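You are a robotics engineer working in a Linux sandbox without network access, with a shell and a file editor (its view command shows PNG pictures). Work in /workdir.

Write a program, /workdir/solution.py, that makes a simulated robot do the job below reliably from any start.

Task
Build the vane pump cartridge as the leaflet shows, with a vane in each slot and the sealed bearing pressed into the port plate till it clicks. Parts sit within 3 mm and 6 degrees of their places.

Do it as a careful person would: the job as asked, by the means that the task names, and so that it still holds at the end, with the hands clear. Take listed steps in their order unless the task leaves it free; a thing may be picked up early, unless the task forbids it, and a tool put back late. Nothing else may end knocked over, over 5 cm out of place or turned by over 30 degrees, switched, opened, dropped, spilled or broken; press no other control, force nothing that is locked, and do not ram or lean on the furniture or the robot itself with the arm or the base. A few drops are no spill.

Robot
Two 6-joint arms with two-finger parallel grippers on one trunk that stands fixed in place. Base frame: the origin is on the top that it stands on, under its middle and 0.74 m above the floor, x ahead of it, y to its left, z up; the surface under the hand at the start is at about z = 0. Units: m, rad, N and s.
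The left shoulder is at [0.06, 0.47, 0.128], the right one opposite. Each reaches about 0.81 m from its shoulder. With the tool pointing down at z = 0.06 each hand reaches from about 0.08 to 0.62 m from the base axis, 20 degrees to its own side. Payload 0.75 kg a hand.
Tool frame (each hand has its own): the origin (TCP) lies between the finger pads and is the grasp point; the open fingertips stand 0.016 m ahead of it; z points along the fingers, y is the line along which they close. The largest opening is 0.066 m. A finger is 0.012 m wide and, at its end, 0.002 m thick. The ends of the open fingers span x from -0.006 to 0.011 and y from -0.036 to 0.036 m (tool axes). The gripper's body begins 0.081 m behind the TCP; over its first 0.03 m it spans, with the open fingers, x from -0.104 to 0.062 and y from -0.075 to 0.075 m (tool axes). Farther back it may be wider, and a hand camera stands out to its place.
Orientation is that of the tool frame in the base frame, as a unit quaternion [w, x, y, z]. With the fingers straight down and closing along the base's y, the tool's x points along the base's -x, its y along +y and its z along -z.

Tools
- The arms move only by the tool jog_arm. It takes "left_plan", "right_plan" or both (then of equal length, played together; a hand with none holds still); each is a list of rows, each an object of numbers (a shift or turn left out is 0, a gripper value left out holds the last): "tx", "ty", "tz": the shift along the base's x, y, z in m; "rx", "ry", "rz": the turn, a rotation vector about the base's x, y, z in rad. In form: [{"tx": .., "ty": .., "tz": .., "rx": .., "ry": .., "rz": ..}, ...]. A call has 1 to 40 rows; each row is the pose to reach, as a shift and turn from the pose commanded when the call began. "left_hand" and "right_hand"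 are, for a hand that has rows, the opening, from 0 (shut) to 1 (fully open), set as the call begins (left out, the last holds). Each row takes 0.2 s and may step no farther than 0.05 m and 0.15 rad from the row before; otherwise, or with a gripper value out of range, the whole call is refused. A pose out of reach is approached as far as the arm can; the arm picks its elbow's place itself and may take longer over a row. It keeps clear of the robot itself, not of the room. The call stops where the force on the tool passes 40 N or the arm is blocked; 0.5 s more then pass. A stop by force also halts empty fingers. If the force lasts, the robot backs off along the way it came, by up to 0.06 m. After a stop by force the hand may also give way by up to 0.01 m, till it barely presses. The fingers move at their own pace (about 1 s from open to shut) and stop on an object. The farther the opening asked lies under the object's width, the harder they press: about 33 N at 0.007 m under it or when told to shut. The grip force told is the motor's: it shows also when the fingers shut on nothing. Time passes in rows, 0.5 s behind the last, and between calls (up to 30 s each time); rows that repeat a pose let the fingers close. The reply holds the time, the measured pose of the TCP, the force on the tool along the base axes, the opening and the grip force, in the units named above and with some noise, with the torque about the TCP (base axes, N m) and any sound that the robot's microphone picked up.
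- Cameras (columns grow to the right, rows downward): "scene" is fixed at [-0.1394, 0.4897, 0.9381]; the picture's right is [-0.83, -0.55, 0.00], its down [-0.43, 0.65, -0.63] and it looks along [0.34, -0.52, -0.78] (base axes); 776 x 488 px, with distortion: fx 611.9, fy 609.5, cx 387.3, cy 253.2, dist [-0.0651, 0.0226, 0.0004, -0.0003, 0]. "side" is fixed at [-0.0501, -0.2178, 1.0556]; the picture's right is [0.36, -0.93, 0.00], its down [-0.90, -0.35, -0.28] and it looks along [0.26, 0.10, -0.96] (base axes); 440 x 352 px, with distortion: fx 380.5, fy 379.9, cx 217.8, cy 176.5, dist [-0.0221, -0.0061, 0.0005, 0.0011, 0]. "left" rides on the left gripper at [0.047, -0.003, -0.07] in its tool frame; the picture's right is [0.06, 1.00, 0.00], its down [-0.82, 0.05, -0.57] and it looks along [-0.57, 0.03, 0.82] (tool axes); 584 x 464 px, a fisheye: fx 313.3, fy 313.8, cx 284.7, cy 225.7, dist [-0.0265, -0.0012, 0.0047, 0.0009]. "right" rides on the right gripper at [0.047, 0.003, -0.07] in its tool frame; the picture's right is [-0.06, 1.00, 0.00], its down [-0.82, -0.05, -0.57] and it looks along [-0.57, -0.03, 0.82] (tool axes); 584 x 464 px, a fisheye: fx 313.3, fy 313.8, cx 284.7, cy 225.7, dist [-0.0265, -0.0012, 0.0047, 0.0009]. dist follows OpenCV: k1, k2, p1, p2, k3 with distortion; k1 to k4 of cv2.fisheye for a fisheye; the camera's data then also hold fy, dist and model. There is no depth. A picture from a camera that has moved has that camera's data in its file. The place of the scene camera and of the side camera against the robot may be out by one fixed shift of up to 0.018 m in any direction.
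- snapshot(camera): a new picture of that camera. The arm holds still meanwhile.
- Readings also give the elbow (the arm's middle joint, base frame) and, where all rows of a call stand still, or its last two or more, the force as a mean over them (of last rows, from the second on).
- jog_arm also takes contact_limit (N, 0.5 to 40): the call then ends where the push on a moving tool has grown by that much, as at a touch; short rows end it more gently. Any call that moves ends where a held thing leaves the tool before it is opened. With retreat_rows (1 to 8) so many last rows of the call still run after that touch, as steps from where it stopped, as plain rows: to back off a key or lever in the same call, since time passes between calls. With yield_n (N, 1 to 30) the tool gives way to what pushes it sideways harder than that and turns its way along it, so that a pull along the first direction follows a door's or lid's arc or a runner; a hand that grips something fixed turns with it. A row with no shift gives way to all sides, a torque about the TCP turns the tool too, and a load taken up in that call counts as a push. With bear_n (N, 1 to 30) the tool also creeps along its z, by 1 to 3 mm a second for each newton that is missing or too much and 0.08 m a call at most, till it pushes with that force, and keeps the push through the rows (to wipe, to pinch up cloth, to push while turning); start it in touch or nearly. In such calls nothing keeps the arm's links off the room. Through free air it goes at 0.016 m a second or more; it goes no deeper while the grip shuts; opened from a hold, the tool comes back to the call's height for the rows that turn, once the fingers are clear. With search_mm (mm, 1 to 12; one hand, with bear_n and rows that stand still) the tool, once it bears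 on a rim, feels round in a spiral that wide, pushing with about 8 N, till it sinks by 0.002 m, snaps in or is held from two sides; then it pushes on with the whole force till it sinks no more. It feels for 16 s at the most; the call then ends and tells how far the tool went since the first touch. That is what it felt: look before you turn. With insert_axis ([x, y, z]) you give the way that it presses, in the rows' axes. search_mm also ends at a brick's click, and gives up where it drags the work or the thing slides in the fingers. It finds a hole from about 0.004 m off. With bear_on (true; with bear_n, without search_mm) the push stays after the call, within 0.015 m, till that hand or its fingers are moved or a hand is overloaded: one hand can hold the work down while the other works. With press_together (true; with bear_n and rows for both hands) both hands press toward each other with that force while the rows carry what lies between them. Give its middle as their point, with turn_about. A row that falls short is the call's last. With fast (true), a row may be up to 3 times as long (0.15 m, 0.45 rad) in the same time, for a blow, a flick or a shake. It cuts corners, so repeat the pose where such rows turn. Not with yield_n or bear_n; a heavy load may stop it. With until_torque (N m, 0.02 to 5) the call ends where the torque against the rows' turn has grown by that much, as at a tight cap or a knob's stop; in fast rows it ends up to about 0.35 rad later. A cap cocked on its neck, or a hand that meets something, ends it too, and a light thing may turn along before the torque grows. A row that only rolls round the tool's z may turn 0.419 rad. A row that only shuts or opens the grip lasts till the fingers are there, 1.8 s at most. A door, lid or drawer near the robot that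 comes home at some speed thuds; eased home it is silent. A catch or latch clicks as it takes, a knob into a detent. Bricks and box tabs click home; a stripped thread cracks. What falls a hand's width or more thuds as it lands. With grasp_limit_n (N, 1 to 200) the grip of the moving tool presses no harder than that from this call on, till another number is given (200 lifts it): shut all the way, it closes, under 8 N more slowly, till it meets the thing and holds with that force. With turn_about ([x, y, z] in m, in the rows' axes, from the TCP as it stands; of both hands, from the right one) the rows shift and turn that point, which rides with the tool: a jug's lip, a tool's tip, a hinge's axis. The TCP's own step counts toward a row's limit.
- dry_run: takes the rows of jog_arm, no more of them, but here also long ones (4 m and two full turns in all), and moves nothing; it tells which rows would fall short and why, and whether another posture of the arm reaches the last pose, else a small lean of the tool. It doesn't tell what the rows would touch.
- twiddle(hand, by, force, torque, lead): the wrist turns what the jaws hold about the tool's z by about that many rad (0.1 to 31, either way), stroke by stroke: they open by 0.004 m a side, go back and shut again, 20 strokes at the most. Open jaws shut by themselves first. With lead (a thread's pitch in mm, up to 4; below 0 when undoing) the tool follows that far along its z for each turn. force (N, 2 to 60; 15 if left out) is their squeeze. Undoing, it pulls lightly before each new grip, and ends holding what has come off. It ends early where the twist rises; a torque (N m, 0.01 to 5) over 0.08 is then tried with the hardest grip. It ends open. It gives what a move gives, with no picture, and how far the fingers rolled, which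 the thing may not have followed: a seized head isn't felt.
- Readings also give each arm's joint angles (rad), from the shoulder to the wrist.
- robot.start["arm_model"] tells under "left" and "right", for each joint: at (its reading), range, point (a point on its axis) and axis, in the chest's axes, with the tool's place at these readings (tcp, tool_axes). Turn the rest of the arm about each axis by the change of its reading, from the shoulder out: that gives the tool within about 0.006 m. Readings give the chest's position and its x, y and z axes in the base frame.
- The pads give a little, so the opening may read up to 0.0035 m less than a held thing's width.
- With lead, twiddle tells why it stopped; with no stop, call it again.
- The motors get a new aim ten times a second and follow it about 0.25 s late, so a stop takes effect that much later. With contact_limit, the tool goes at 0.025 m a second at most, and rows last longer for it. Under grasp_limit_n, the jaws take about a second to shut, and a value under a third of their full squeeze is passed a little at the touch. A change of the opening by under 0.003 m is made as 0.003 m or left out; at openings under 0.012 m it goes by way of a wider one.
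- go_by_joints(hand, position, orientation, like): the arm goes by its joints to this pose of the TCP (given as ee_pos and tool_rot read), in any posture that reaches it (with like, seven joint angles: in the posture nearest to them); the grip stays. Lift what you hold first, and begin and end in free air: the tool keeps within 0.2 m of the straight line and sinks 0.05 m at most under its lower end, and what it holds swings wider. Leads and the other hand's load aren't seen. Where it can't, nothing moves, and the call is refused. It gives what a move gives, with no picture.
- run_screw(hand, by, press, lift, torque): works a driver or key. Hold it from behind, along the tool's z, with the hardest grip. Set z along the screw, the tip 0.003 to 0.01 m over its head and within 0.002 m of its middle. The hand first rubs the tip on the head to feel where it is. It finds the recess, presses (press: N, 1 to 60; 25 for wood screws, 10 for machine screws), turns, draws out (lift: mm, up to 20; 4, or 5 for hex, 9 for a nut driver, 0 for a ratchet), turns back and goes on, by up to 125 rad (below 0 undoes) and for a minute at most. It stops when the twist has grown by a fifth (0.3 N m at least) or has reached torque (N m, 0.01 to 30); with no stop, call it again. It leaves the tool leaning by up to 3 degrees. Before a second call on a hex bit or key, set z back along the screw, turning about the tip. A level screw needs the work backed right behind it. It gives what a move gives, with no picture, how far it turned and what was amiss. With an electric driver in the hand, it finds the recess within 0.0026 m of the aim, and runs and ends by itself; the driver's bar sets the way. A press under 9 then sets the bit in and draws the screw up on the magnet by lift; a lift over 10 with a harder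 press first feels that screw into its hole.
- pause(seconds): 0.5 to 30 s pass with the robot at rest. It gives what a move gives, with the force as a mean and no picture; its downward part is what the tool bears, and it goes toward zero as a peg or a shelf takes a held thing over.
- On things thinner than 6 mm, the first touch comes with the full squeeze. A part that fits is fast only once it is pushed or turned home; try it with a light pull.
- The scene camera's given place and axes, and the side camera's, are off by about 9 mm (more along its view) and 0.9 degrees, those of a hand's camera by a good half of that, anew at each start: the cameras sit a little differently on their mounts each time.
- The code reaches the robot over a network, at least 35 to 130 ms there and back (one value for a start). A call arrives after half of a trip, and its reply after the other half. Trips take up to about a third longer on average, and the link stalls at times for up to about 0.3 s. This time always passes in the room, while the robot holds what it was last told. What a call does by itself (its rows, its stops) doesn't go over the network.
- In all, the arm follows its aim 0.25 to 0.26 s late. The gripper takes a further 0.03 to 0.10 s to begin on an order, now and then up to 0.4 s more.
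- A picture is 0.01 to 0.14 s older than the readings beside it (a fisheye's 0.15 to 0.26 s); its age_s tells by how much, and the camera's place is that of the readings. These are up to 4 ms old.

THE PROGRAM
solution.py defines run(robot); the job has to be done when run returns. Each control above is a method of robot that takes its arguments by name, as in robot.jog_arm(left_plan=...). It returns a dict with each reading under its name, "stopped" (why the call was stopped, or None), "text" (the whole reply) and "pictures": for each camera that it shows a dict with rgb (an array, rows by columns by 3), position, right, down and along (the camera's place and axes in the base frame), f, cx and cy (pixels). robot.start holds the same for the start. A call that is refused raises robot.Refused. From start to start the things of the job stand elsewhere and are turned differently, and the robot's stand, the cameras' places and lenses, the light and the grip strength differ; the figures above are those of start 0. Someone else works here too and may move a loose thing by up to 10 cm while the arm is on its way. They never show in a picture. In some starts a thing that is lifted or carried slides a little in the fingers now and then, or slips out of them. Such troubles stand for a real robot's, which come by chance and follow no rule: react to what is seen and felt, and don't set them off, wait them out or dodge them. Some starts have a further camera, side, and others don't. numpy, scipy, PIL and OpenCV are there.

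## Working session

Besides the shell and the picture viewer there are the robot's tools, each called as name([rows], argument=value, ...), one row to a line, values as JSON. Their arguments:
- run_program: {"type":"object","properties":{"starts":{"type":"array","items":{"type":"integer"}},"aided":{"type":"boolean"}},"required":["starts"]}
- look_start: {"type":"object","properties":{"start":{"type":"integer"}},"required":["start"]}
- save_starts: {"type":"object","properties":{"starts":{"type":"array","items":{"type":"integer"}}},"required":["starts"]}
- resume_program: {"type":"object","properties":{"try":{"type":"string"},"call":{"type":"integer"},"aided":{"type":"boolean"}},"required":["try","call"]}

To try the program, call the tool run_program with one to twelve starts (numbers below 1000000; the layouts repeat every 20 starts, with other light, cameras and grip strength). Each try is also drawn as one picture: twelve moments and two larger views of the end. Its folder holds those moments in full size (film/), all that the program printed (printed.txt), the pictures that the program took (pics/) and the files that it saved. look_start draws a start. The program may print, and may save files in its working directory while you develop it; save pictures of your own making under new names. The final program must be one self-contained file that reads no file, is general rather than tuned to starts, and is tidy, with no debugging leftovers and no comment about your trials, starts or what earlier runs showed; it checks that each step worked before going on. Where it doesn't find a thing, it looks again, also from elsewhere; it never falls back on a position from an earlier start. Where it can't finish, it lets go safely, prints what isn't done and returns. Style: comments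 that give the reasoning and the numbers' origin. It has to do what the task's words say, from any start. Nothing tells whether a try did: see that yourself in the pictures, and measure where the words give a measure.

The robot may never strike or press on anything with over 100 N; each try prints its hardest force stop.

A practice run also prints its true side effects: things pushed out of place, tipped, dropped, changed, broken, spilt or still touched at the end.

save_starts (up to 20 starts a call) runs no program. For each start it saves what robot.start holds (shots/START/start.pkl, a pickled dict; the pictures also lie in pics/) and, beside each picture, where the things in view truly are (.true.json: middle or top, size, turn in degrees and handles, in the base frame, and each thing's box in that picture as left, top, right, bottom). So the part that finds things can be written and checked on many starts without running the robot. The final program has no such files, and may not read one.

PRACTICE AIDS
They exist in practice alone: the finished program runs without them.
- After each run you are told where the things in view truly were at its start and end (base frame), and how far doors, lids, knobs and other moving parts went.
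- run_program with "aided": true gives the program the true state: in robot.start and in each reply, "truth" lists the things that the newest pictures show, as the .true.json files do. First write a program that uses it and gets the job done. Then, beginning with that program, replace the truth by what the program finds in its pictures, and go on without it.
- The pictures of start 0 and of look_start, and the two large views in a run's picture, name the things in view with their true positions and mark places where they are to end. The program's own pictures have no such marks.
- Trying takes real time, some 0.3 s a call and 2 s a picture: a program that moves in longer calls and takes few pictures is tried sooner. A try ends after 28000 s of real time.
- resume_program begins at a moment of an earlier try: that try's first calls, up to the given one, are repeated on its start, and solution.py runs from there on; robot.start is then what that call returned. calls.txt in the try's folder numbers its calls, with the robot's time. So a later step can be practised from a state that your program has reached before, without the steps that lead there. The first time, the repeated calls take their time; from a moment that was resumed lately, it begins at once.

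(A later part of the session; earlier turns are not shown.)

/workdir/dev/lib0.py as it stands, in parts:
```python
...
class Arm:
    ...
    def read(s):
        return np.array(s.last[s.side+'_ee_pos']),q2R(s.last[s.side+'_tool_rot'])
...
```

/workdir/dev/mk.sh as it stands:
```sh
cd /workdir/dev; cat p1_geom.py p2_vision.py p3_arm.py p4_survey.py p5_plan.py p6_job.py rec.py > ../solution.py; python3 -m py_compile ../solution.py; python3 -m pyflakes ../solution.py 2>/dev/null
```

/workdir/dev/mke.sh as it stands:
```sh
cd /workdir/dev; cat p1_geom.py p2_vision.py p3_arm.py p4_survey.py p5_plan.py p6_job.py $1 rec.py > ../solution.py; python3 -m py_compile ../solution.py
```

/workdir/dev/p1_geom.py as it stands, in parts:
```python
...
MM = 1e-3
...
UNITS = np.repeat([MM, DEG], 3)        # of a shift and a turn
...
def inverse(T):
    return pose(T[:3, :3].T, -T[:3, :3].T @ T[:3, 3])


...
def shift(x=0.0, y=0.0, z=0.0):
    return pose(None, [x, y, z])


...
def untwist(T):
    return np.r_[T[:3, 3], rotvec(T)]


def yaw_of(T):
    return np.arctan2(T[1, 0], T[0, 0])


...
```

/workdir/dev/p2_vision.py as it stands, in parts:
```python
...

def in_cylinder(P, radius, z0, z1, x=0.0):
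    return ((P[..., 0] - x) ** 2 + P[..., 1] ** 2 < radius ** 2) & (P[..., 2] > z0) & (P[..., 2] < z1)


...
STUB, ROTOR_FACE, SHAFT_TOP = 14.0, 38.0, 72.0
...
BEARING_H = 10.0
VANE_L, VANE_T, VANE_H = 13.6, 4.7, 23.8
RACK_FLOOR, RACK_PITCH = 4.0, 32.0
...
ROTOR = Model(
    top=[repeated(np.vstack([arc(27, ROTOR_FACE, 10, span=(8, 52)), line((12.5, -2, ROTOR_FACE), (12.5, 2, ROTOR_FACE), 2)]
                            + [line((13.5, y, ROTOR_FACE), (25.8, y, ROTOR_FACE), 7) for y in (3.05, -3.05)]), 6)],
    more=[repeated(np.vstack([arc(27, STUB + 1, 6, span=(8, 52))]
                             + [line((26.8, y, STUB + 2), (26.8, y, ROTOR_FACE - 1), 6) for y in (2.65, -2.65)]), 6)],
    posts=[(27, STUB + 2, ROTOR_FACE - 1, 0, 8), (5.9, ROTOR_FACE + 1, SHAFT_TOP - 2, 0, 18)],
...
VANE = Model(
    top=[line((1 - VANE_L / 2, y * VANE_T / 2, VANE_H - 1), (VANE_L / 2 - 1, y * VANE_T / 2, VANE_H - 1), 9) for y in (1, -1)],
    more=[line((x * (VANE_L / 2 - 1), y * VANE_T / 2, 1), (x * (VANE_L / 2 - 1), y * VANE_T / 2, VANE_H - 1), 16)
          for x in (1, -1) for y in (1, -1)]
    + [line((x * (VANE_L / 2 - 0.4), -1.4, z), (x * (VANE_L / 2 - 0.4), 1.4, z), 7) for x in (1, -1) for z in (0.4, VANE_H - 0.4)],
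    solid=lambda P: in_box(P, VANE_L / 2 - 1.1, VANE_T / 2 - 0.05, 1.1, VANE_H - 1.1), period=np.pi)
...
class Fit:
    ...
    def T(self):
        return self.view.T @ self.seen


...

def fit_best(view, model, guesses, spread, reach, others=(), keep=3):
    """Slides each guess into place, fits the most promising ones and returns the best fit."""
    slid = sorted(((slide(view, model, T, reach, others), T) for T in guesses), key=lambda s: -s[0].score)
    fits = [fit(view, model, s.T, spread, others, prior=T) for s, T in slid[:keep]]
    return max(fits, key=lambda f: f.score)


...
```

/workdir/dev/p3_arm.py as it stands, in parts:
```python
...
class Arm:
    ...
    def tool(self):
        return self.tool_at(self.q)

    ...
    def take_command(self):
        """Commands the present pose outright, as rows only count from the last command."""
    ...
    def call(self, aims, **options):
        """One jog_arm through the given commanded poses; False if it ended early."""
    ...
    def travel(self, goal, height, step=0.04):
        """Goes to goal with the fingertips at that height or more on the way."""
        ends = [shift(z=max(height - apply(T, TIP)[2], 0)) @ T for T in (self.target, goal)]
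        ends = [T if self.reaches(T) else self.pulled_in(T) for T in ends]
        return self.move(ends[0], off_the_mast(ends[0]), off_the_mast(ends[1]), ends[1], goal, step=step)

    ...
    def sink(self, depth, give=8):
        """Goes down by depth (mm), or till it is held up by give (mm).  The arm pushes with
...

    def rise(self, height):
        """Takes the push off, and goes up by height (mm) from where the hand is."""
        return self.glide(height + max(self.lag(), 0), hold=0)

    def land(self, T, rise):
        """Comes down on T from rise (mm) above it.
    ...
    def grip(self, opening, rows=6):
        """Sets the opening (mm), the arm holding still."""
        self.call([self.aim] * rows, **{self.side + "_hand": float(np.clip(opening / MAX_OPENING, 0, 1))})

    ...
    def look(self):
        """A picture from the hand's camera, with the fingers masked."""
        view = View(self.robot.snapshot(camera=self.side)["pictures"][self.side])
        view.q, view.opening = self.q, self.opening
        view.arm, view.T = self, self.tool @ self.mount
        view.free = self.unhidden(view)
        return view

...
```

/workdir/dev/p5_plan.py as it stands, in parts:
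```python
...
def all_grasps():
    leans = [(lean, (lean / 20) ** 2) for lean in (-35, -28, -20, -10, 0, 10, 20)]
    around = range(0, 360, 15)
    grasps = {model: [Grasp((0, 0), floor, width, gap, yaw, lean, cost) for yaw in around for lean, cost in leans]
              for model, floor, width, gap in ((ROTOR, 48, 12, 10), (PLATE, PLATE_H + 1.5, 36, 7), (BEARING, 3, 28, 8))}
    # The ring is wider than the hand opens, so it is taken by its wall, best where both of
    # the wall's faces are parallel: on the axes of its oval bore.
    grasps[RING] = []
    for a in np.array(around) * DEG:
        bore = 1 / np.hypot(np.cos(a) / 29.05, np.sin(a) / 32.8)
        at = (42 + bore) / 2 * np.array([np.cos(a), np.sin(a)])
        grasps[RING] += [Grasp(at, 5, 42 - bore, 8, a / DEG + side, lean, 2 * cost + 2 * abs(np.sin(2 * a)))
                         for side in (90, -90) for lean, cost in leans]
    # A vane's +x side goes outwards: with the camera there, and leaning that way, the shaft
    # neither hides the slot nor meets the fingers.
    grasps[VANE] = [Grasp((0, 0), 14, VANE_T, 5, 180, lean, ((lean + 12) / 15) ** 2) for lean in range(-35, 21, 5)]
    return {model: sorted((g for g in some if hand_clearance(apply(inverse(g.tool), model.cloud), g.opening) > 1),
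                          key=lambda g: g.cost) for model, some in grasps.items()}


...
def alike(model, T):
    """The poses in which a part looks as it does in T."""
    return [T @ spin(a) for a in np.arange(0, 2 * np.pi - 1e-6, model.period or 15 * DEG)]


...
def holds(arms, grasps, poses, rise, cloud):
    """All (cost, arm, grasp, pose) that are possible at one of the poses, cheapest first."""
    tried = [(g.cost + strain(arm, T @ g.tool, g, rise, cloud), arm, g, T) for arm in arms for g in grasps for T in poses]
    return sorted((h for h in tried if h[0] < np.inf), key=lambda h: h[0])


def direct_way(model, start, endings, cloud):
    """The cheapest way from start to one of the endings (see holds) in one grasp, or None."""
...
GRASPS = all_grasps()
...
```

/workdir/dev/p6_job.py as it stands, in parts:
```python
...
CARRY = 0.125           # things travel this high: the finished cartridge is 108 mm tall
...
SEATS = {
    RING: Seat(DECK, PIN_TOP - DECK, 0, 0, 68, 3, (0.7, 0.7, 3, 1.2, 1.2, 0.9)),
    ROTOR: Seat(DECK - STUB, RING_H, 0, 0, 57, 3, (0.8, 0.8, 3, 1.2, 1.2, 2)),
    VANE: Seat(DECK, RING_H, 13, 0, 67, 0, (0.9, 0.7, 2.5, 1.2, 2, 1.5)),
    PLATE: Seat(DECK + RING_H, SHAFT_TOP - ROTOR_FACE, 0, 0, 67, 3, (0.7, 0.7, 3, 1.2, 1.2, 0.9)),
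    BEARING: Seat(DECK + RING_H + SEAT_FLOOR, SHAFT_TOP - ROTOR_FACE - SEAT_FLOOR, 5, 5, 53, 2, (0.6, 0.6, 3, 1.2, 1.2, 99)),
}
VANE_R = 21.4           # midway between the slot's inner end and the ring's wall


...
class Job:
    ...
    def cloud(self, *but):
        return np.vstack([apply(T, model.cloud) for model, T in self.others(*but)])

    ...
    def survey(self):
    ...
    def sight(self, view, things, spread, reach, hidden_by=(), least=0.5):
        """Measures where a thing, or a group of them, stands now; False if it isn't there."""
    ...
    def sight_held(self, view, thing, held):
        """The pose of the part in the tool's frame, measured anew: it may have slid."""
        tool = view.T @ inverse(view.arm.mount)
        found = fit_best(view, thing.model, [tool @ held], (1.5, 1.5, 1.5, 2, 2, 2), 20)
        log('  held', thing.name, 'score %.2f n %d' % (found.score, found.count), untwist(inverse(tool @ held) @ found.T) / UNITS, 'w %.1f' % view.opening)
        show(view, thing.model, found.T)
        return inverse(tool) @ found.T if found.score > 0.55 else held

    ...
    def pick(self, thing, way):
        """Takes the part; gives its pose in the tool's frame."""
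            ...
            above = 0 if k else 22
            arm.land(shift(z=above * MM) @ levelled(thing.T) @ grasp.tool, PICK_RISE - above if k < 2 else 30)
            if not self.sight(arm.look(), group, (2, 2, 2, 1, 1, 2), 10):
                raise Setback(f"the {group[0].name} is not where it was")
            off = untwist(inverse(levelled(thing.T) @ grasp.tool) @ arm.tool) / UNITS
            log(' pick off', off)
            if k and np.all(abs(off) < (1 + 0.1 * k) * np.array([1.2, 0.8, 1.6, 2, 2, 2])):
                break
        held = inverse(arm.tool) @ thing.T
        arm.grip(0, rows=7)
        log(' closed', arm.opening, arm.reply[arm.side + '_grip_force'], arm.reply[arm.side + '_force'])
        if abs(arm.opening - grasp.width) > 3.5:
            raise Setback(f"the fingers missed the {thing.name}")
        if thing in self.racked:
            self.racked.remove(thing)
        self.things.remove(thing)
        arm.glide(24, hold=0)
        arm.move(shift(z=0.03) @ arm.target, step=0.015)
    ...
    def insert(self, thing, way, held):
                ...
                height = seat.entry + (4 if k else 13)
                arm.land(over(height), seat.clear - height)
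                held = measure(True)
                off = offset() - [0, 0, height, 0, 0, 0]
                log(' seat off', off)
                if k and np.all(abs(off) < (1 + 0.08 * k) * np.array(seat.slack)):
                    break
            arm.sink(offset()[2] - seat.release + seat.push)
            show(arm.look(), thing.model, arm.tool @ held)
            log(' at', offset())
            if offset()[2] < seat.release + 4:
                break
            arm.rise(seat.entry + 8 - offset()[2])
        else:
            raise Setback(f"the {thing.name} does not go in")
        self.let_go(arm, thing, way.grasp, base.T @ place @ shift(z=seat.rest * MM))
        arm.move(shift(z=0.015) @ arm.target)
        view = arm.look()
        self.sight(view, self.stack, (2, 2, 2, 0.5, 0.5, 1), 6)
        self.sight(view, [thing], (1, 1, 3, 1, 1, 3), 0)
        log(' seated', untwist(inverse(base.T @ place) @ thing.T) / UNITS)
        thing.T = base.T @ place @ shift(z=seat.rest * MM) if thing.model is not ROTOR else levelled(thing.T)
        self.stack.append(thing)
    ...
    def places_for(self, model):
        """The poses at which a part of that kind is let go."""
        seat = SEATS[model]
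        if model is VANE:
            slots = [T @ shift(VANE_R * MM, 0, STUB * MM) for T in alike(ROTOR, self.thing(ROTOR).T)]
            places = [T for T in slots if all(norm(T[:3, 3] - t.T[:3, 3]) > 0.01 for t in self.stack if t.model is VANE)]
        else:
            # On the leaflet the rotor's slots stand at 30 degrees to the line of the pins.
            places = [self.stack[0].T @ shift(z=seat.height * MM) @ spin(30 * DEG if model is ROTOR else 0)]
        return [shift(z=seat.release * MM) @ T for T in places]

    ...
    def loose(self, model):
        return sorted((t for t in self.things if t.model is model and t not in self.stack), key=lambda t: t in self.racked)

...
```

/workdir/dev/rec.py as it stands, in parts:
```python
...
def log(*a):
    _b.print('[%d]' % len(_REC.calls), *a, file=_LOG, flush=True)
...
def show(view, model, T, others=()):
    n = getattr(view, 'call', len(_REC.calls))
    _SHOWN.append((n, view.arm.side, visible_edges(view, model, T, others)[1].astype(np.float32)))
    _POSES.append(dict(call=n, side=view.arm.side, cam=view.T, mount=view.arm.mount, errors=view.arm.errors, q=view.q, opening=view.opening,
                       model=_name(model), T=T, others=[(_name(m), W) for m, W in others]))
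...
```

View /tmp/b.png

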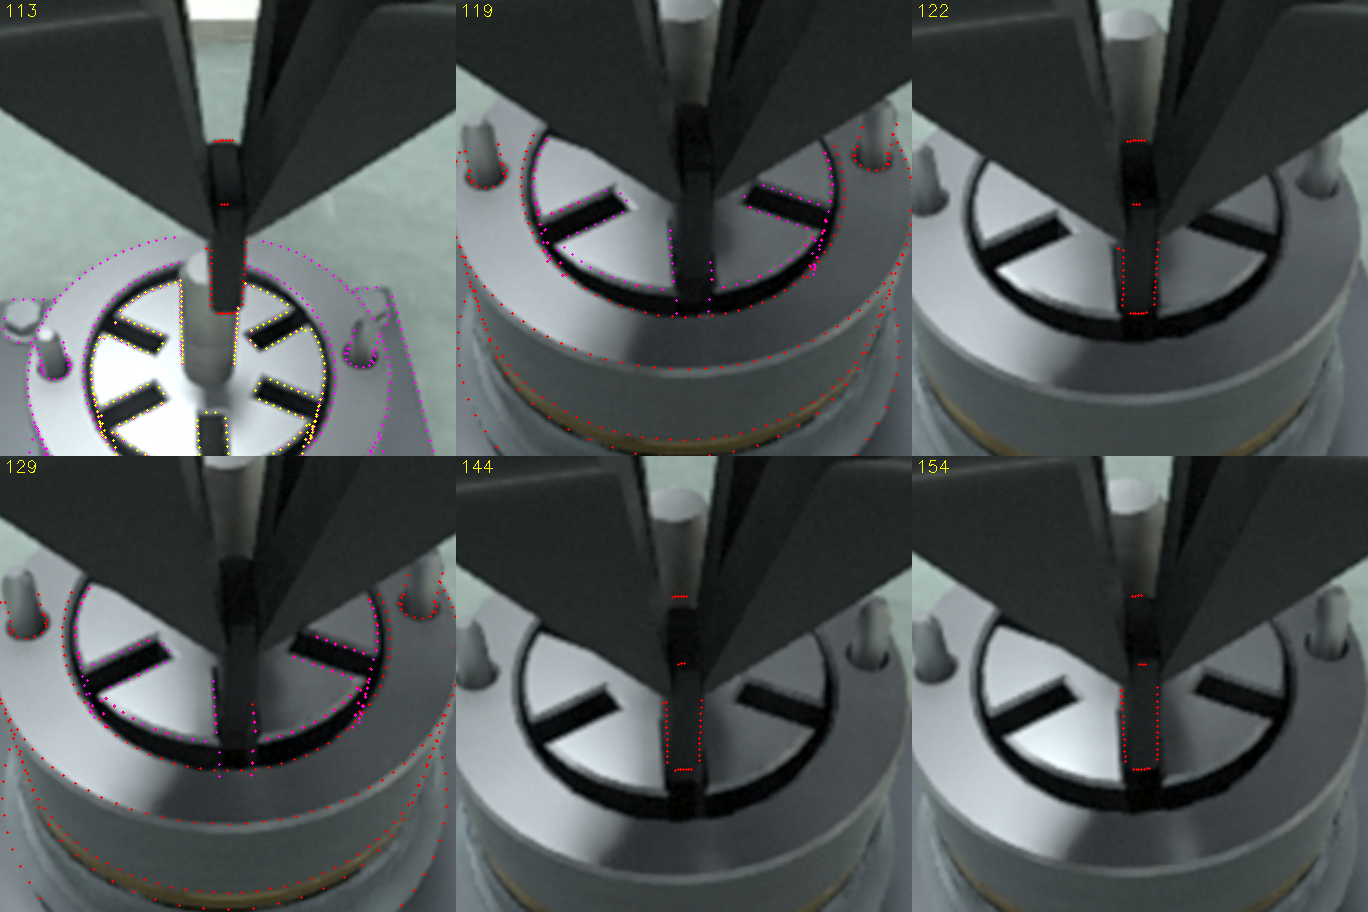

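```bash
cd /workdir/dev; ls ../runs/015_start0/state*; echo /workdir/runs/015_start0/state_99.pkl > resume.txt; cat > e12.py <<'EOF'

def run(robot):
    job=Job(robot); job.survey()
    thing=job.loose(VANE)[0]; seat=SEATS[VANE]; cloud=job.cloud(thing)
    way=direct_way(VANE,thing.T,holds(job.arms,GRASPS[VANE],job.places_for(VANE),54,cloud),cloud); arm=way.arm
    first=[]; sh=job.sight_held
    def keep(view,t,h): first.append(h); return sh(view,t,h)
    job.sight_held=keep
    held=job.pick(thing,way); log('pick',untwist(first[0])/UNITS,'fit',untwist(held)/UNITS)
    base=job.thing(ROTOR); place=inverse(base.T)@shift(z=-seat.release*MM)@way.end
    def over(h,dx=0,dy=0): return base.T@place@shift(dx*MM,dy*MM,h*MM)@inverse(held)
    def offset(): return untwist(inverse(base.T@place)@arm.tool@held)/UNITS
    def measure(close):
        view=arm.look(); cover=[(VANE,arm.tool@held)]; show(view,VANE,arm.tool@held)
        job.sight(view,job.stack,(1,1,1,.3,.3,.4) if close else (3,3,3,.7,.7,1.5),6 if close else 14,cover)
        job.sight(view,[base],(.4,.4,.2,.1,.1,2),0,cover,least=.45)
    arm.travel(over(79),CARRY+.014); measure(False)
    arm.land(over(37),30); measure(True)
    for dx,dy,search in [(2.5,0,0),(2.5,0.7,0),(2.5,-0.7,0),(2.5,1.4,0),(2.5,-1.4,0),(1.2,0,0),(0,0,0),(-1,0,0),(2.5,2.8,1),(-2.5,0,1)]:
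        arm.land(over(28,dx,dy),35); measure(True); o=offset()
        arm.sink(12); log('TRY',dx,dy,'before',o,'after',offset())
        if search and offset()[2]>21:
            arm.call([arm.aim]*2,bear_n=5,search_mm=4,insert_axis=[0,0,-1])
            log('SEARCH',offset(),[l for l in arm.reply['text'].split('\n') if not l.startswith(('left','right_','chest'))]); arm.take_command()
        measure(True); log('  then',offset())
        arm.rise(32-offset()[2])
EOF
sh mke.sh e12.py
```

```text
../runs/015_start0/state_39.pkl
../runs/015_start0/state_70.pkl
../runs/015_start0/state_99.pkl
```

resume_program(try="015_start0", call=99)

```text
start 0: the program ran to its end; ended at 368 s after 82 calls; force stops 0; side effects: vc vane5 is still touched; picture: runs/016_start0/film.png
truly, at the start (base frame, m): cam ring middle [0.161, 0.188, 0.012], turned 87.0 degrees; slotted rotor middle [0.391, 0.188, 0.036], turned 44.0 degrees; carbon vane middle [0.204, -0.12, 0.016], turned -30.0 degrees; carbon vane middle [0.188, -0.148, 0.016], turned -30.0 degrees; carbon vane middle [0.172, -0.175, 0.016], turned -30.0 degrees; carbon vane middle [0.156, -0.203, 0.016], turned -30.0 degrees; carbon vane middle [0.14, -0.231, 0.016], turned -30.0 degrees; carbon vane middle [0.124, -0.258, 0.016], turned -30.0 degrees; port plate middle [0.358, -0.176, 0.01], turned 64.0 degrees; sealed bearing middle [0.343, -0.375, 0.005], turned -66.0 degrees; rotor block middle [0.27, 0.285, 0.008], turned -90.0 degrees; vane rack middle [0.164, -0.189, 0.006], turned -120.0 degrees; vane sets carton middle [0.68, 0.51, 0.025], turned -94.0 degrees; leaflet middle [0.565, -0.081, 0.133], turned -92.0 degrees
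truly, at the end (base frame, m): cam ring middle [0.235, 0.0, 0.058], turned -90.0 degrees; slotted rotor middle [0.235, 0.0, 0.068], turned -152.0 degrees; carbon vane middle [0.204, -0.121, 0.016], turned -30.0 degrees; carbon vane middle [0.188, -0.149, 0.016], turned -30.0 degrees; carbon vane middle [0.171, -0.176, 0.016], turned -30.0 degrees; carbon vane middle [0.155, -0.204, 0.016], turned -30.0 degrees; carbon vane middle [0.139, -0.231, 0.016], turned -30.0 degrees; carbon vane middle [0.234, -0.024, 0.086], turned 85.0 degrees; port plate middle [0.358, -0.176, 0.01], turned 64.0 degrees; sealed bearing middle [0.343, -0.375, 0.005], turned -66.0 degrees; vane rack middle [0.163, -0.19, 0.006], turned -120.0 degrees; rotor block middle [0.27, 0.285, 0.008], turned -90.0 degrees; leaflet middle [0.565, -0.081, 0.133], turned -92.0 degrees
```

```bash
cd /workdir; grep "TRY\|SEARCH\|then\|pick\|NOTE\|REFUSED" runs/016_start0/log.txt | cut -c1-420; grep "sight vane" runs/016_start0/log.txt | cut -c1-140;  grep sink runs/016_start0/log.txt | cut -c1-80 | head -24
```

```text
[6]  pick off [ -5.69   0.06 -21.56   0.04   0.19   0.32]
[8]  pick off [-0.16  0.46  0.1  -0.16 -0.28 -0.04]
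[12] pick [  8.62  -0.53  30.16 178.26   0.15 -24.2 ] fit [   8.57    0.02   29.55 -177.9    -0.29   26.3 ]
[20] TRY 2.5 0 before [ 2.25  1.5  28.14 -0.08  0.34  0.5 ] after [ 2.86 -0.11 17.12 -0.05 -0.05  0.33]
[21]   then [ 1.82  0.5  17.01 -0.03 -0.12  0.96]
[26] TRY 2.5 0.7 before [ 1.57 -0.05 28.23  0.03  0.09  0.12] after [ 2.54 -0.73 15.19  0.04  0.11  0.46]
[27]   then [ 2.59  0.17 15.16  0.02  0.12  1.43]
[32] TRY 2.5 -0.7 before [ 2.38 -0.19 28.58  0.2   0.15  0.02] after [ 2.4  -0.79 16.34  0.26  0.42  0.18]
[33]   then [ 2.59  0.2  16.59  0.24  0.42  1.89]
[38] TRY 2.5 1.4 before [ 2.32  2.02 28.05  0.08  0.2   0.66] after [ 1.86  0.46 16.    0.06  0.23  0.82]
[39]   then [ 2.02  0.85 15.94  0.06  0.22  1.39]
[44] TRY 2.5 -1.4 before [ 2.28 -3.3  27.9  -0.    0.03 -1.77] after [ 0.36 -3.3  26.35  0.29  1.03 -1.62]
[45]   then [ 0.94 -3.35 26.08  0.31  1.03 -1.97]
[50] TRY 1.2 0 before [ 1.29 -0.35 28.61  0.07  0.01  0.33] after [ 1.44 -0.66 16.05  0.05  0.04  0.5 ]
[51]   then [ 0.78  0.04 16.98  0.04  0.01  1.82]
[56] TRY 0 0 before [ 0.39  0.73 27.3   0.07 -0.18 -0.27] after [ 0.4  -0.19 14.55  0.06 -0.16 -0.01]
[57]   then [ 0.53  0.29 14.83  0.06 -0.17  0.88]
[62] TRY -1 0 before [-1.65 -0.03 27.06 -0.03  0.02 -0.14] after [-1.76  0.29 24.6   0.21  0.6   0.1 ]
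[63]   then [-1.52  0.28 24.58  0.21  0.61  0.19]
[68] TRY 2.5 2.8 before [ 1.42  2.56 28.18 -0.21  0.14 -0.05] after [-1.01  2.9  26.14  0.2   1.   -0.24]
[69] NOTE jog_arm stopped in row 2 (right hand): it sank and bears again, or is held from two sides; the commanded pose is now the measured one [('the right tool went since the first touch', [-0.0021, -0.0031, -0.0134]), ('stopped in row 2 (right hand)', 'it sank and bears again, or is held from two sides; the commanded pose is now the measured one')]
[70] SEARCH [ 2.57  0.97 10.61 -0.44  1.22 -0.2 ] ['clock: 347.0']
[72]   then [ 2.28  0.57 10.61 -0.42  1.2  -1.61]
[77] TRY -2.5 0 before [-3.5   1.41 31.56 -1.06  0.66 -1.39] after [-6.04  1.4  25.43 -0.8   1.51 -1.53]
[78] NOTE jog_arm stopped in row 2 (right hand): it sank and bears again, or is held from two sides; the commanded pose is now the measured one [('the right tool went since the first touch', [-0.0017, -0.0085, -0.0152]), ('stopped in row 2 (right hand)', 'it sank and bears again, or is held from two sides; the commanded pose is now the measured one')]
[79] SEARCH [ 2.39 -0.44  9.97 -1.14  2.14 -0.95] ['clock: 365.4']
[81]   then [ 2.28 -0.25 10.07 -1.13  2.11 -0.88]
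[4]   sight vane rack 7 score 0.77 n 646 [ 1.3   4.64  4.3   0.43 -0.02  0.13] tilt 0.4
[6]   sight vane rack 7 score 0.64 n 615 [ 0.62  0.86  0.48  0.07 -0.25  0.29] tilt 0.6
[8]   sight vane rack 7 score 0.59 n 483 [ 0.03 -0.03 -0.27 -0.31  0.01 -0.06] tilt 0.3
[19]   sink 8.0 lag 0.1 [-0.11  0.56] [1.5, 2.0, 4.3]
[20]   sink 4.0 lag 1.0 [-0.16  0.15] [1.0, 1.2, 4.4]
[25]   sink 8.0 lag -0.2 [-0.97  0.21] [1.2, 1.4, 4.7]
[26]   sink 4.0 lag -1.0 [-1.12  0.18] [0.9, 0.9, 4.3]
[31]   sink 8.0 lag -0.4 [ 0.12 -0.42] [0.2, 1.5, 5.1]
[32]   sink 4.0 lag -0.2 [ 0.03 -0.22] [1.2, 1.9, 4.7]
[37]   sink 8.0 lag 0.1 [-1.15 -0.14] [1.6, 1.5, 4.0]
[38]   sink 4.0 lag -0.1 [-1.13  0.15] [0.5, 0.8, 4.7]
[43]   sink 8.0 lag 6.4 [-0.45  1.54] [1.1, 1.8, 11.9]
[44]   sink 4.0 lag 10.4 [-0.52  1.65] [0.4, 0.9, 14.8]
[49]   sink 8.0 lag 0.3 [-0.49  0.61] [0.6, 2.2, 3.3]
[50]   sink 4.0 lag -0.6 [-0.95 -0.32] [-0.5, -0.1, 2.7]
[55]   sink 8.0 lag -0.8 [ 0.2  -0.07] [0.3, 1.2, 4.7]
[56]   sink 4.0 lag -0.8 [-0.26 -0.08] [0.2, -0.3, 2.9]
[61]   sink 8.0 lag 5.8 [0.2  0.69] [0.3, -0.9, 13.3]
[62]   sink 4.0 lag 9.5 [0.25 0.39] [-0.7, -3.5, 14.6]
[67]   sink 8.0 lag 5.8 [0.06 1.67] [1.4, 0.3, 10.6]
[68]   sink 4.0 lag 10.0 [0.39 2.78] [1.0, 1.7, 15.0]
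[76]   sink 8.0 lag 2.1 [0.6  1.16] [2.8, 3.9, 10.2]
[77]   sink 4.0 lag 6.0 [0.63 1.67] [1.5, 3.2, 12.6]
```

```bash
cd /workdir/dev
python3 - <<'EOF'
s=open('p2_vision.py').read()
s=s.replace("VANE_L, VANE_T, VANE_H = 13.6, 4.7, 23.8","VANE_L, VANE_T, VANE_H = 13.8, 4.7, 24.0")
s=s.replace('''def fit_best(view, model, guesses, spread, reach, others=(), keep=3):''','''def fit_best(view, model, guesses, spread, reach, others=(), keep=3):''')
s=s.replace('''def in_cylinder(P''','''def bore(angle):
    """The radius of the cam ring's oval bore, at that angle from the line of its holes."""
    return 1 / np.hypot(np.cos(angle) / 29.05, np.sin(angle) / 32.8)


def in_cylinder(P''',1)
open('p2_vision.py','w').write(s)
s=open('p5_plan.py').read()
s=s.replace('''        bore = 1 / np.hypot(np.cos(a) / 29.05, np.sin(a) / 32.8)
        at = (42 + bore) / 2''','''        at = (42 + bore(a)) / 2''').replace("42 - bore, 8,","42 - bore(a), 8,")
open('p5_plan.py','w').write(s)
s=open('p3_arm.py').read()
s=s.replace('''    def rise(self, height):''','''    def feel(self):
        """Feels round for the hole that the held part has just missed, and follows it down."""
        self.call([self.aim] * 2, bear_n=5, search_mm=4, insert_axis=[0, 0, -1])

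    def rise(self, height):''')
open('p3_arm.py','w').write(s)
s=open('p6_job.py').read()
s=s.replace('''        found = fit_best(view, thing.model, [tool @ held], (1.5, 1.5, 1.5, 2, 2, 2), 20)''','''        found = fit_best(view, thing.model, [tool @ thing.gripped], (0.7, 0.8, 2.5, 1.5, 2.5, 1.5), 24)''')
s=s.replace('''        held = inverse(arm.tool) @ thing.T
        arm.grip(0''','''        held = thing.gripped = inverse(arm.tool) @ thing.T
        arm.grip(0''')
s=s.replace('''            show(arm.look(), thing.model, arm.tool @ held)
            log(' at', offset())
''','''            log(' at', offset())
            if offset()[2] > seat.release + 4:
                arm.feel()
                log(' felt', offset())
            show(arm.look(), thing.model, arm.tool @ held)
''')
s=s.replace('''            slots = [T @ shift(VANE_R * MM, 0, STUB * MM) for T in alike(ROTOR, self.thing(ROTOR).T)]
''','''            # A vane goes in from 20.7 mm out, and the ring's wall is 30 to 33 mm out.
            slots = [T @ shift((21.9 + 0.3 * (bore(yaw_of(T) - yaw_of(self.stack[0].T)) - 30)) * MM, 0, STUB * MM)
                     for T in alike(ROTOR, self.thing(ROTOR).T)]
''').replace("VANE_R = 21.4           # midway between the slot's inner end and the ring's wall\n","")
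open('p6_job.py','w').write(s)
EOF
sh mk.sh
```

```text
(no output)
```

resume_program(try="015_start0", call=99)

```text
start 0: the program ran to its end; ended at 909 s after 346 calls; force stops 0; side effects: none; picture: runs/017_start0/film.png
truly, at the start (base frame, m): cam ring middle [0.161, 0.188, 0.012], turned 87.0 degrees; slotted rotor middle [0.391, 0.188, 0.036], turned 44.0 degrees; carbon vane middle [0.204, -0.12, 0.016], turned -30.0 degrees; carbon vane middle [0.188, -0.148, 0.016], turned -30.0 degrees; carbon vane middle [0.172, -0.175, 0.016], turned -30.0 degrees; carbon vane middle [0.156, -0.203, 0.016], turned -30.0 degrees; carbon vane middle [0.14, -0.231, 0.016], turned -30.0 degrees; carbon vane middle [0.124, -0.258, 0.016], turned -30.0 degrees; port plate middle [0.358, -0.176, 0.01], turned 64.0 degrees; sealed bearing middle [0.343, -0.375, 0.005], turned -66.0 degrees; rotor block middle [0.27, 0.285, 0.008], turned -90.0 degrees; vane rack middle [0.164, -0.189, 0.006], turned -120.0 degrees; vane sets carton middle [0.68, 0.51, 0.025], turned -94.0 degrees; leaflet middle [0.565, -0.081, 0.133], turned -92.0 degrees
truly, at the end (base frame, m): cam ring middle [0.235, 0.0, 0.058], turned -90.0 degrees; slotted rotor middle [0.235, 0.0, 0.068], turned -149.0 degrees; carbon vane middle [0.234, 0.024, 0.058], turned -89.0 degrees; carbon vane middle [0.216, 0.01, 0.058], turned -29.0 degrees; carbon vane middle [0.253, 0.011, 0.058], turned -149.0 degrees; carbon vane middle [0.218, -0.01, 0.058], turned 31.0 degrees; carbon vane middle [0.252, -0.01, 0.058], turned 151.0 degrees; port plate middle [0.235, 0.0, 0.08], turned 90.0 degrees; sealed bearing middle [0.242, 0.0, 0.101], turned 107.0 degrees; rotor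 block middle [0.27, 0.285, 0.008], turned -90.0 degrees; vane rack middle [0.161, -0.193, 0.006], turned -121.0 degrees
```

```bash
cd /workdir; grep "===\| at \|felt\|NOTE\|REFUSED\|seated" runs/017_start0/log.txt | cut -c1-150; sed -n '/=== direct sealed\|=== direct bearing/,$p' runs/017_start0/log.txt | grep -v "sight fixt" | cut -c1-150
```

```text
[0] === direct vane right lean -10 cost 2.1
[22]  at [ 0.05  0.36 12.33  0.11  0.02  0.43]
[27]  seated [ 0.56 -0.6   0.02 -0.1  -0.04  0.15]
[27] === direct vane right lean -10 cost 2.1
[47]  at [-0.31  0.79 13.04  0.12  0.05  1.  ]
[52]  seated [-0.92 -0.51  1.12 -0.06 -0.28  0.14]
[52] === direct vane right lean -10 cost 2.5
[76]  at [ 0.23  0.23 13.76 -0.07 -0.02 -0.15]
[81]  seated [ 0.51 -0.61  0.94  0.22 -0.09  1.06]
[81] === direct vane right lean 0 cost 2.9
[101]  at [ 0.21  0.33 13.18  0.04 -0.12  1.22]
[106]  seated [-0.9  -0.34 -0.56 -0.19 -0.27  1.41]
[106] === direct vane right lean -10 cost 2.2
[128]  at [-0.22 -0.32 14.31  0.   -0.02 -0.32]
[133]  seated [ 0.31  0.44  2.81 -0.1   0.18 -1.64]
[133] === direct vane right lean 0 cost 3.1
[164]  at [ 0.87 -4.04 15.4   4.69 -2.32 -1.53]
[169]  seated [ 0.59  0.33  0.78  0.15 -0.06  2.23]
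[169] === direct port plate right lean 10 cost 0.2
[203]  at [ 2.01 -2.23  3.27 -2.1  -0.97 -1.4 ]
[208]  seated [ 0.  0.  0. -0. -0. -0.]
[208] === direct bearing right lean 0 cost 2.0
[239]  at [-4.3  -0.52 20.12 -2.02 -3.61 -1.5 ]
[240] NOTE jog_arm None [('the right tool went since the first touch', [-0.0004, 0.001, -0.005])]
[240]  felt [-3.63 -1.72 14.52 -1.68 -3.55 -1.48]
[262]  at [-5.25 -0.92 13.85 -2.22 -3.37 -1.33]
[263] NOTE jog_arm None [('the right tool went since the first touch', [0.0002, 0.0002, -0.0048])]
[263]  felt [-4.96 -1.3   9.07 -1.93 -3.87 -1.33]
[286]  at [-6.14 -2.23  9.06 -2.23 -3.48 -1.31]
[287] NOTE jog_arm None [('the right tool went since the first touch', [-0.0003, -0.008, 0.0002])]
[287]  felt [-6.4   6.3   9.41 -3.45 -3.46 -0.4 ]
[310]  at [-5.49  1.4   7.68 -2.   -3.51 -1.51]
[315]  seated [-0.79  0.28  5.51 -0.    0.   -0.  ]
[342] NOTE jog_arm stopped in row 7 (right hand): the held thing left the tool; the commanded pose is now the measured one [('stopped in row 7 (right 
[208] === direct bearing right lean 0 cost 2.0
[211]   sight bearing 1 score 0.96 n 165 [-2.96  0.93 -3.75  0.15  0.06 -0.  ] tilt 0.2
[213]   sight bearing 1 score 0.89 n 164 [-0.06  0.34  4.2  -0.04  0.22  0.  ] tilt 0.3
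[213]  pick off [  0.05   0.34 -18.07   0.09  -0.32   0.14]
[215]   sight bearing 1 score 0.84 n 165 [ 0.19  0.    0.99 -0.13 -0.34  0.  ] tilt 0.1
[215]  pick off [ 0.33 -0.65  1.08  0.04  0.12  0.11]
[216]  closed 26.3 32.8 [3.6, 0.5, 3.5]
[218]  lifted 26.3 [0.1, 0.8, -6.0]
[219]   held bearing score 0.85 n 132 [0.38 0.66 0.77 0.21 0.04 0.  ] w 26.3
[222]   held bearing score 0.87 n 132 [ 0.05 -0.06  0.02 -0.28 -0.01 -0.  ] w 26.3
[224]   held bearing score 0.92 n 132 [-0.01  0.05 -0.04  0.24 -0.14  0.  ] w 26.3
[224]  seat off [-7.43  2.07 12.7  -1.07 -4.26 -1.51]
[226]   held bearing score 0.93 n 132 [ 0.07 -0.    0.08  0.03 -0.08  0.  ] w 26.3
[226]  seat off [-5.58  0.85 18.52 -1.89 -3.65 -1.65]
[228]   held bearing score 0.92 n 132 [-0.05  0.01 -0.05  0.02  0.08 -0.  ] w 26.3
[228]  seat off [-6.2   1.23 16.63 -1.75 -3.58 -1.64]
[230]   held bearing score 0.92 n 132 [-0.   -0.01 -0.02 -0.07 -0.05  0.  ] w 26.3
[230]  seat off [-5.83  0.83 16.63 -1.63 -4.   -1.66]
[232]   held bearing score 0.91 n 132 [ 0.01 -0.09  0.05 -0.07  0.03  0.  ] w 26.3
[232]  seat off [-5.89  1.64 14.03 -1.45 -3.77 -1.76]
[234]   held bearing score 0.93 n 132 [ 0.02 -0.02  0.03 -0.05 -0.    0.  ] w 26.3
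[234]  seat off [-5.76  0.   14.1  -1.39 -3.79 -1.66]
[236]   held bearing score 0.93 n 132 [-0.06  0.03 -0.09 -0.07  0.11 -0.  ] w 26.3
[236]  seat off [-5.09  0.65 11.58 -1.48 -3.79 -1.65]
[237]   sink 8.0 lag 0.6 [-1.25  0.08] [1.4, 3.6, 3.7]
[238]   sink 8.0 lag 3.2 [-0.91  0.81] [1.2, 1.6, 3.5]
[239]   sink 7.8 lag 9.0 [-0.64  1.19] [3.2, 3.7, 12.8]
[239]  at [-4.3  -0.52 20.12 -2.02 -3.61 -1.5 ]
[240] NOTE jog_arm None [('the right tool went since the first touch', [-0.0004, 0.001, -0.005])]
[240]  felt [-3.63 -1.72 14.52 -1.68 -3.55 -1.48]
[244]   held bearing score 0.26 n 130 [-1.3   0.45  2.47 -0.78 -4.7  -0.  ] w 26.3
[246]   held bearing score 0.23 n 130 [-1.09  0.42  2.63 -0.86 -4.99 -0.  ] w 26.3
[246]  seat off [-5.78 -5.09 12.97 -1.94 -3.73 -1.63]
[248]   held bearing score 0.25 n 131 [-1.22  0.42  2.35 -0.89 -5.26 -0.  ] w 26.3
[248]  seat off [-6.   -0.73 16.89 -1.6  -3.89 -1.47]
[250]   held bearing score 0.25 n 130 [-1.19  0.47  2.3  -0.74 -5.4  -0.  ] w 26.3
[250]  seat off [-4.86  0.61 14.81 -1.7  -3.76 -1.55]
[252]   held bearing score 0.25 n 130 [-1.27  0.49  2.28 -0.83 -5.21 -0.  ] w 26.3
[252]  seat off [-5.83  1.76 13.53 -1.6  -3.89 -1.77]
[254]   held bearing score 0.24 n 130 [-1.21  0.43  2.32 -0.83 -5.2  -0.  ] w 26.3
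[254]  seat off [-6.96  0.58 14.6  -1.71 -3.87 -1.78]
[256]   held bearing score 0.24 n 131 [-1.22  0.43  2.38 -0.94 -5.16 -0.  ] w 26.3
[256]  seat off [-5.96  0.82 14.85 -1.48 -3.91 -1.56]
[258]   held bearing score 0.24 n 130 [-1.19  0.48  2.43 -0.99 -5.19 -0.  ] w 26.3
[258]  seat off [-6.45  2.06 11.4  -1.23 -3.7  -1.87]
[259]   sink 8.0 lag 1.2 [-0.01 -0.74] [1.0, 1.0, 2.7]
[260]   sink 8.0 lag 1.5 [-0.35 -1.32] [2.2, 1.1, 3.5]
[261]   sink 8.0 lag 4.3 [0.55 1.52] [1.1, 3.3, 7.7]
[262]   sink 6.7 lag 10.2 [0.52 1.4 ] [2.9, 5.3, 15.3]
[262]  at [-5.25 -0.92 13.85 -2.22 -3.37 -1.33]
[263] NOTE jog_arm None [('the right tool went since the first touch', [0.0002, 0.0002, -0.0048])]
[263]  felt [-4.96 -1.3   9.07 -1.93 -3.87 -1.33]
[267]   held bearing score 0.14 n 138 [ 0.19  1.74 -0.52 -1.27  0.02  0.  ] w 26.3
[269]   held bearing score 0.09 n 132 [-1.42 -3.18 -0.48  1.48 -4.14 -0.  ] w 26.3
[269]  seat off [ -4.35 -10.61  15.44  -2.74  -3.63  -1.42]
[271]   held bearing score 0.15 n 125 [ 0.3   3.49  2.93 -2.66  0.7   0.  ] w 26.3
[271]  seat off [-6.32 -2.31 14.67 -1.71 -3.87 -1.68]
[273]   held bearing score 0.14 n 126 [ 0.39  3.53  2.94 -2.56  0.97 -0.  ] w 26.3
[273]  seat off [-7.18 -4.   16.57 -2.04 -3.71 -1.81]
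[275]   held bearing score 0.11 n 126 [ 0.34  3.49  2.67 -2.67  0.6   0.  ] w 26.3
[275]  seat off [-6.61 -2.4  17.15 -2.13 -3.47 -1.79]
[277]   held bearing score 0.14 n 130 [ 0.33  3.35  2.19 -2.82  0.3  -0.  ] w 26.3
[277]  seat off [-7.89 -1.6  17.55 -2.25 -3.57 -1.67]
[279]   held bearing score 0.15 n 128 [ 0.51  3.49  1.57 -2.72 -0.21  0.01] w 26.3
[279]  seat off [-7.71 -1.17 17.66 -2.25 -3.57 -1.78]
[281]   held bearing score 0.09 n 133 [-1.27 -3.04 -1.4   1.27 -4.32 -0.01] w 26.3
[281]  seat off [-8.43 -1.76 17.97 -2.14 -3.7  -1.57]
[282]   sink 8.0 lag -1.8 [1.43 2.56] [0.9, 1.2, 4.2]
[283]   sink 8.0 lag -1.8 [1.47 2.78] [0.4, 1.4, 3.3]
[284]   sink 8.0 lag -2.1 [1.42 2.6 ] [0.8, 1.6, 4.1]
[285]   sink 8.0 lag 0.9 [1.47 2.57] [-0.8, -3.1, 4.8]
[286]   sink 7.0 lag 7.5 [1.67 2.57] [1.4, 2.5, 15.5]
[286]  at [-6.14 -2.23  9.06 -2.23 -3.48 -1.31]
[287] NOTE jog_arm None [('the right tool went since the first touch', [-0.0003, -0.008, 0.0002])]
[287]  felt [-6.4   6.3   9.41 -3.45 -3.46 -0.4 ]
[291]   held bearing score 0.17 n 133 [-1.73 -2.9   0.32  1.19 -6.5  -0.01] w 26.3
[293]   held bearing score 0.14 n 134 [-1.28 -2.93  0.82  1.24 -2.22  0.  ] w 26.3
[293]  seat off [-11.91   8.65  27.8   -3.02  -3.59  -1.29]
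[295]   held bearing score 0.11 n 133 [-0.24  1.38  1.26 -1.26 -1.48  0.  ] w 26.3
[295]  seat off [-7.29  2.32 14.92 -1.79 -3.63 -1.76]
[297]   held bearing score 0.14 n 130 [ 0.23  2.83  2.66 -2.07  0.27 -0.  ] w 26.3
[297]  seat off [-6.35  2.97 14.35 -1.7  -3.76 -1.76]
[299]   held bearing score 0.16 n 129 [ 0.15  2.79  2.77 -1.93  0.77 -0.  ] w 26.3
[299]  seat off [-5.54  4.79 14.65 -1.37 -3.92 -1.65]
[301]   held bearing score 0.12 n 133 [-0.21  1.55  1.28 -1.59 -1.18  0.  ] w 26.3
[301]  seat off [-6.3   5.5  15.13 -1.26 -3.93 -1.89]
[303]   held bearing score 0.17 n 130 [ 0.16  2.33  3.03 -1.8   1.11 -0.  ] w 26.3
[303]  seat off [-4.53  3.65 14.34 -1.37 -3.92 -1.54]
[305]   held bearing score 0.15 n 135 [-0.29  1.93  1.82 -1.77 -1.16 -0.  ] w 26.3
[305]  seat off [-5.08  5.35 14.62 -1.27 -4.05 -1.66]
[306]   sink 8.0 lag -2.0 [-0.37 -3.27] [1.7, 1.5, 3.5]
[307]   sink 8.0 lag -2.3 [-0.23 -2.55] [1.3, 1.3, 4.1]
[308]   sink 8.0 lag -1.9 [ 0.2  -1.91] [1.1, 1.5, 4.4]
[309]   sink 8.0 lag 2.5 [ 1.02 -0.76] [5.5, 10.4, 12.2]
[310]   sink 3.6 lag 6.0 [ 1.01 -0.77] [3.9, 7.5, 14.5]
[310]  at [-5.49  1.4   7.68 -2.   -3.51 -1.51]
[315]   sight bearing 1 score 0.22 n 180 [ 1.36 -0.94  0.93  0.11  0.24 -2.7 ] tilt 0.0
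[315]  seated [-0.79  0.28  5.51 -0.    0.   -0.  ]
[319]  press off [ 10.5    3.41 -49.18  -1.56  -3.92   0.74]
[321]  press off [  8.89   2.99 -22.92  -1.33  -3.98   1.61]
[323]  press off [  1.46   0.16 -12.1   -0.79  -4.25   1.63]
[325]  press off [  2.42  -1.62 -10.46  -0.47  -3.98   2.08]
[327]  press off [  3.18  -1.38 -11.12  -0.61  -4.06   2.09]
[329]  press off [ 2.12 -1.35 -9.37 -0.84 -4.    1.73]
[331]  press off [  1.04  -0.63 -11.77  -0.86  -4.11   2.  ]
[332]  press [  1.03  -1.2  -11.78  -0.86  -4.11   2.08] [1.3, 3.0, 3.7]
[333]  press [ 0.18 -2.35 -9.47 -0.28 -4.16  1.82] [4.9, 10.0, 10.6]
[334]  press [-0.21 -2.63 -8.93 -0.06 -4.22  1.81] [2.6, 5.2, 11.4]
[335]  press [-0.01 -2.71 -8.85  0.27 -4.3   1.65] [2.3, 5.8, 15.8]
[336]  press [-0.02 -2.69 -8.75  0.49 -4.36  1.53] [2.1, 4.4, 18.2]
[337]  press [-0.14 -2.63 -8.56  0.74 -4.31  1.52] [1.9, 0.7, 20.9]
[338]  press [-0.32 -2.4  -7.94  0.96 -4.38  1.39] [0.4, 1.3, 24.7]
[339]  press [-0.46 -2.33 -7.51  1.07 -4.41  1.38] [1.2, 0.3, 28.0]
[340]  press [-0.43 -2.44 -7.43  1.51 -4.53  1.36] [0.4, -0.9, 29.6]
[342] NOTE jog_arm stopped in row 7 (right hand): the held thing left the tool; the commanded pose is now the measured one [('stopped in row 7 (right 
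[345]   sight bearing 1 score 0.26 n 165 [-0.14 -0.49 -3.99  0.56 -0.32 -2.7 ] tilt 0.7
[346] cpu 21.955380295
```

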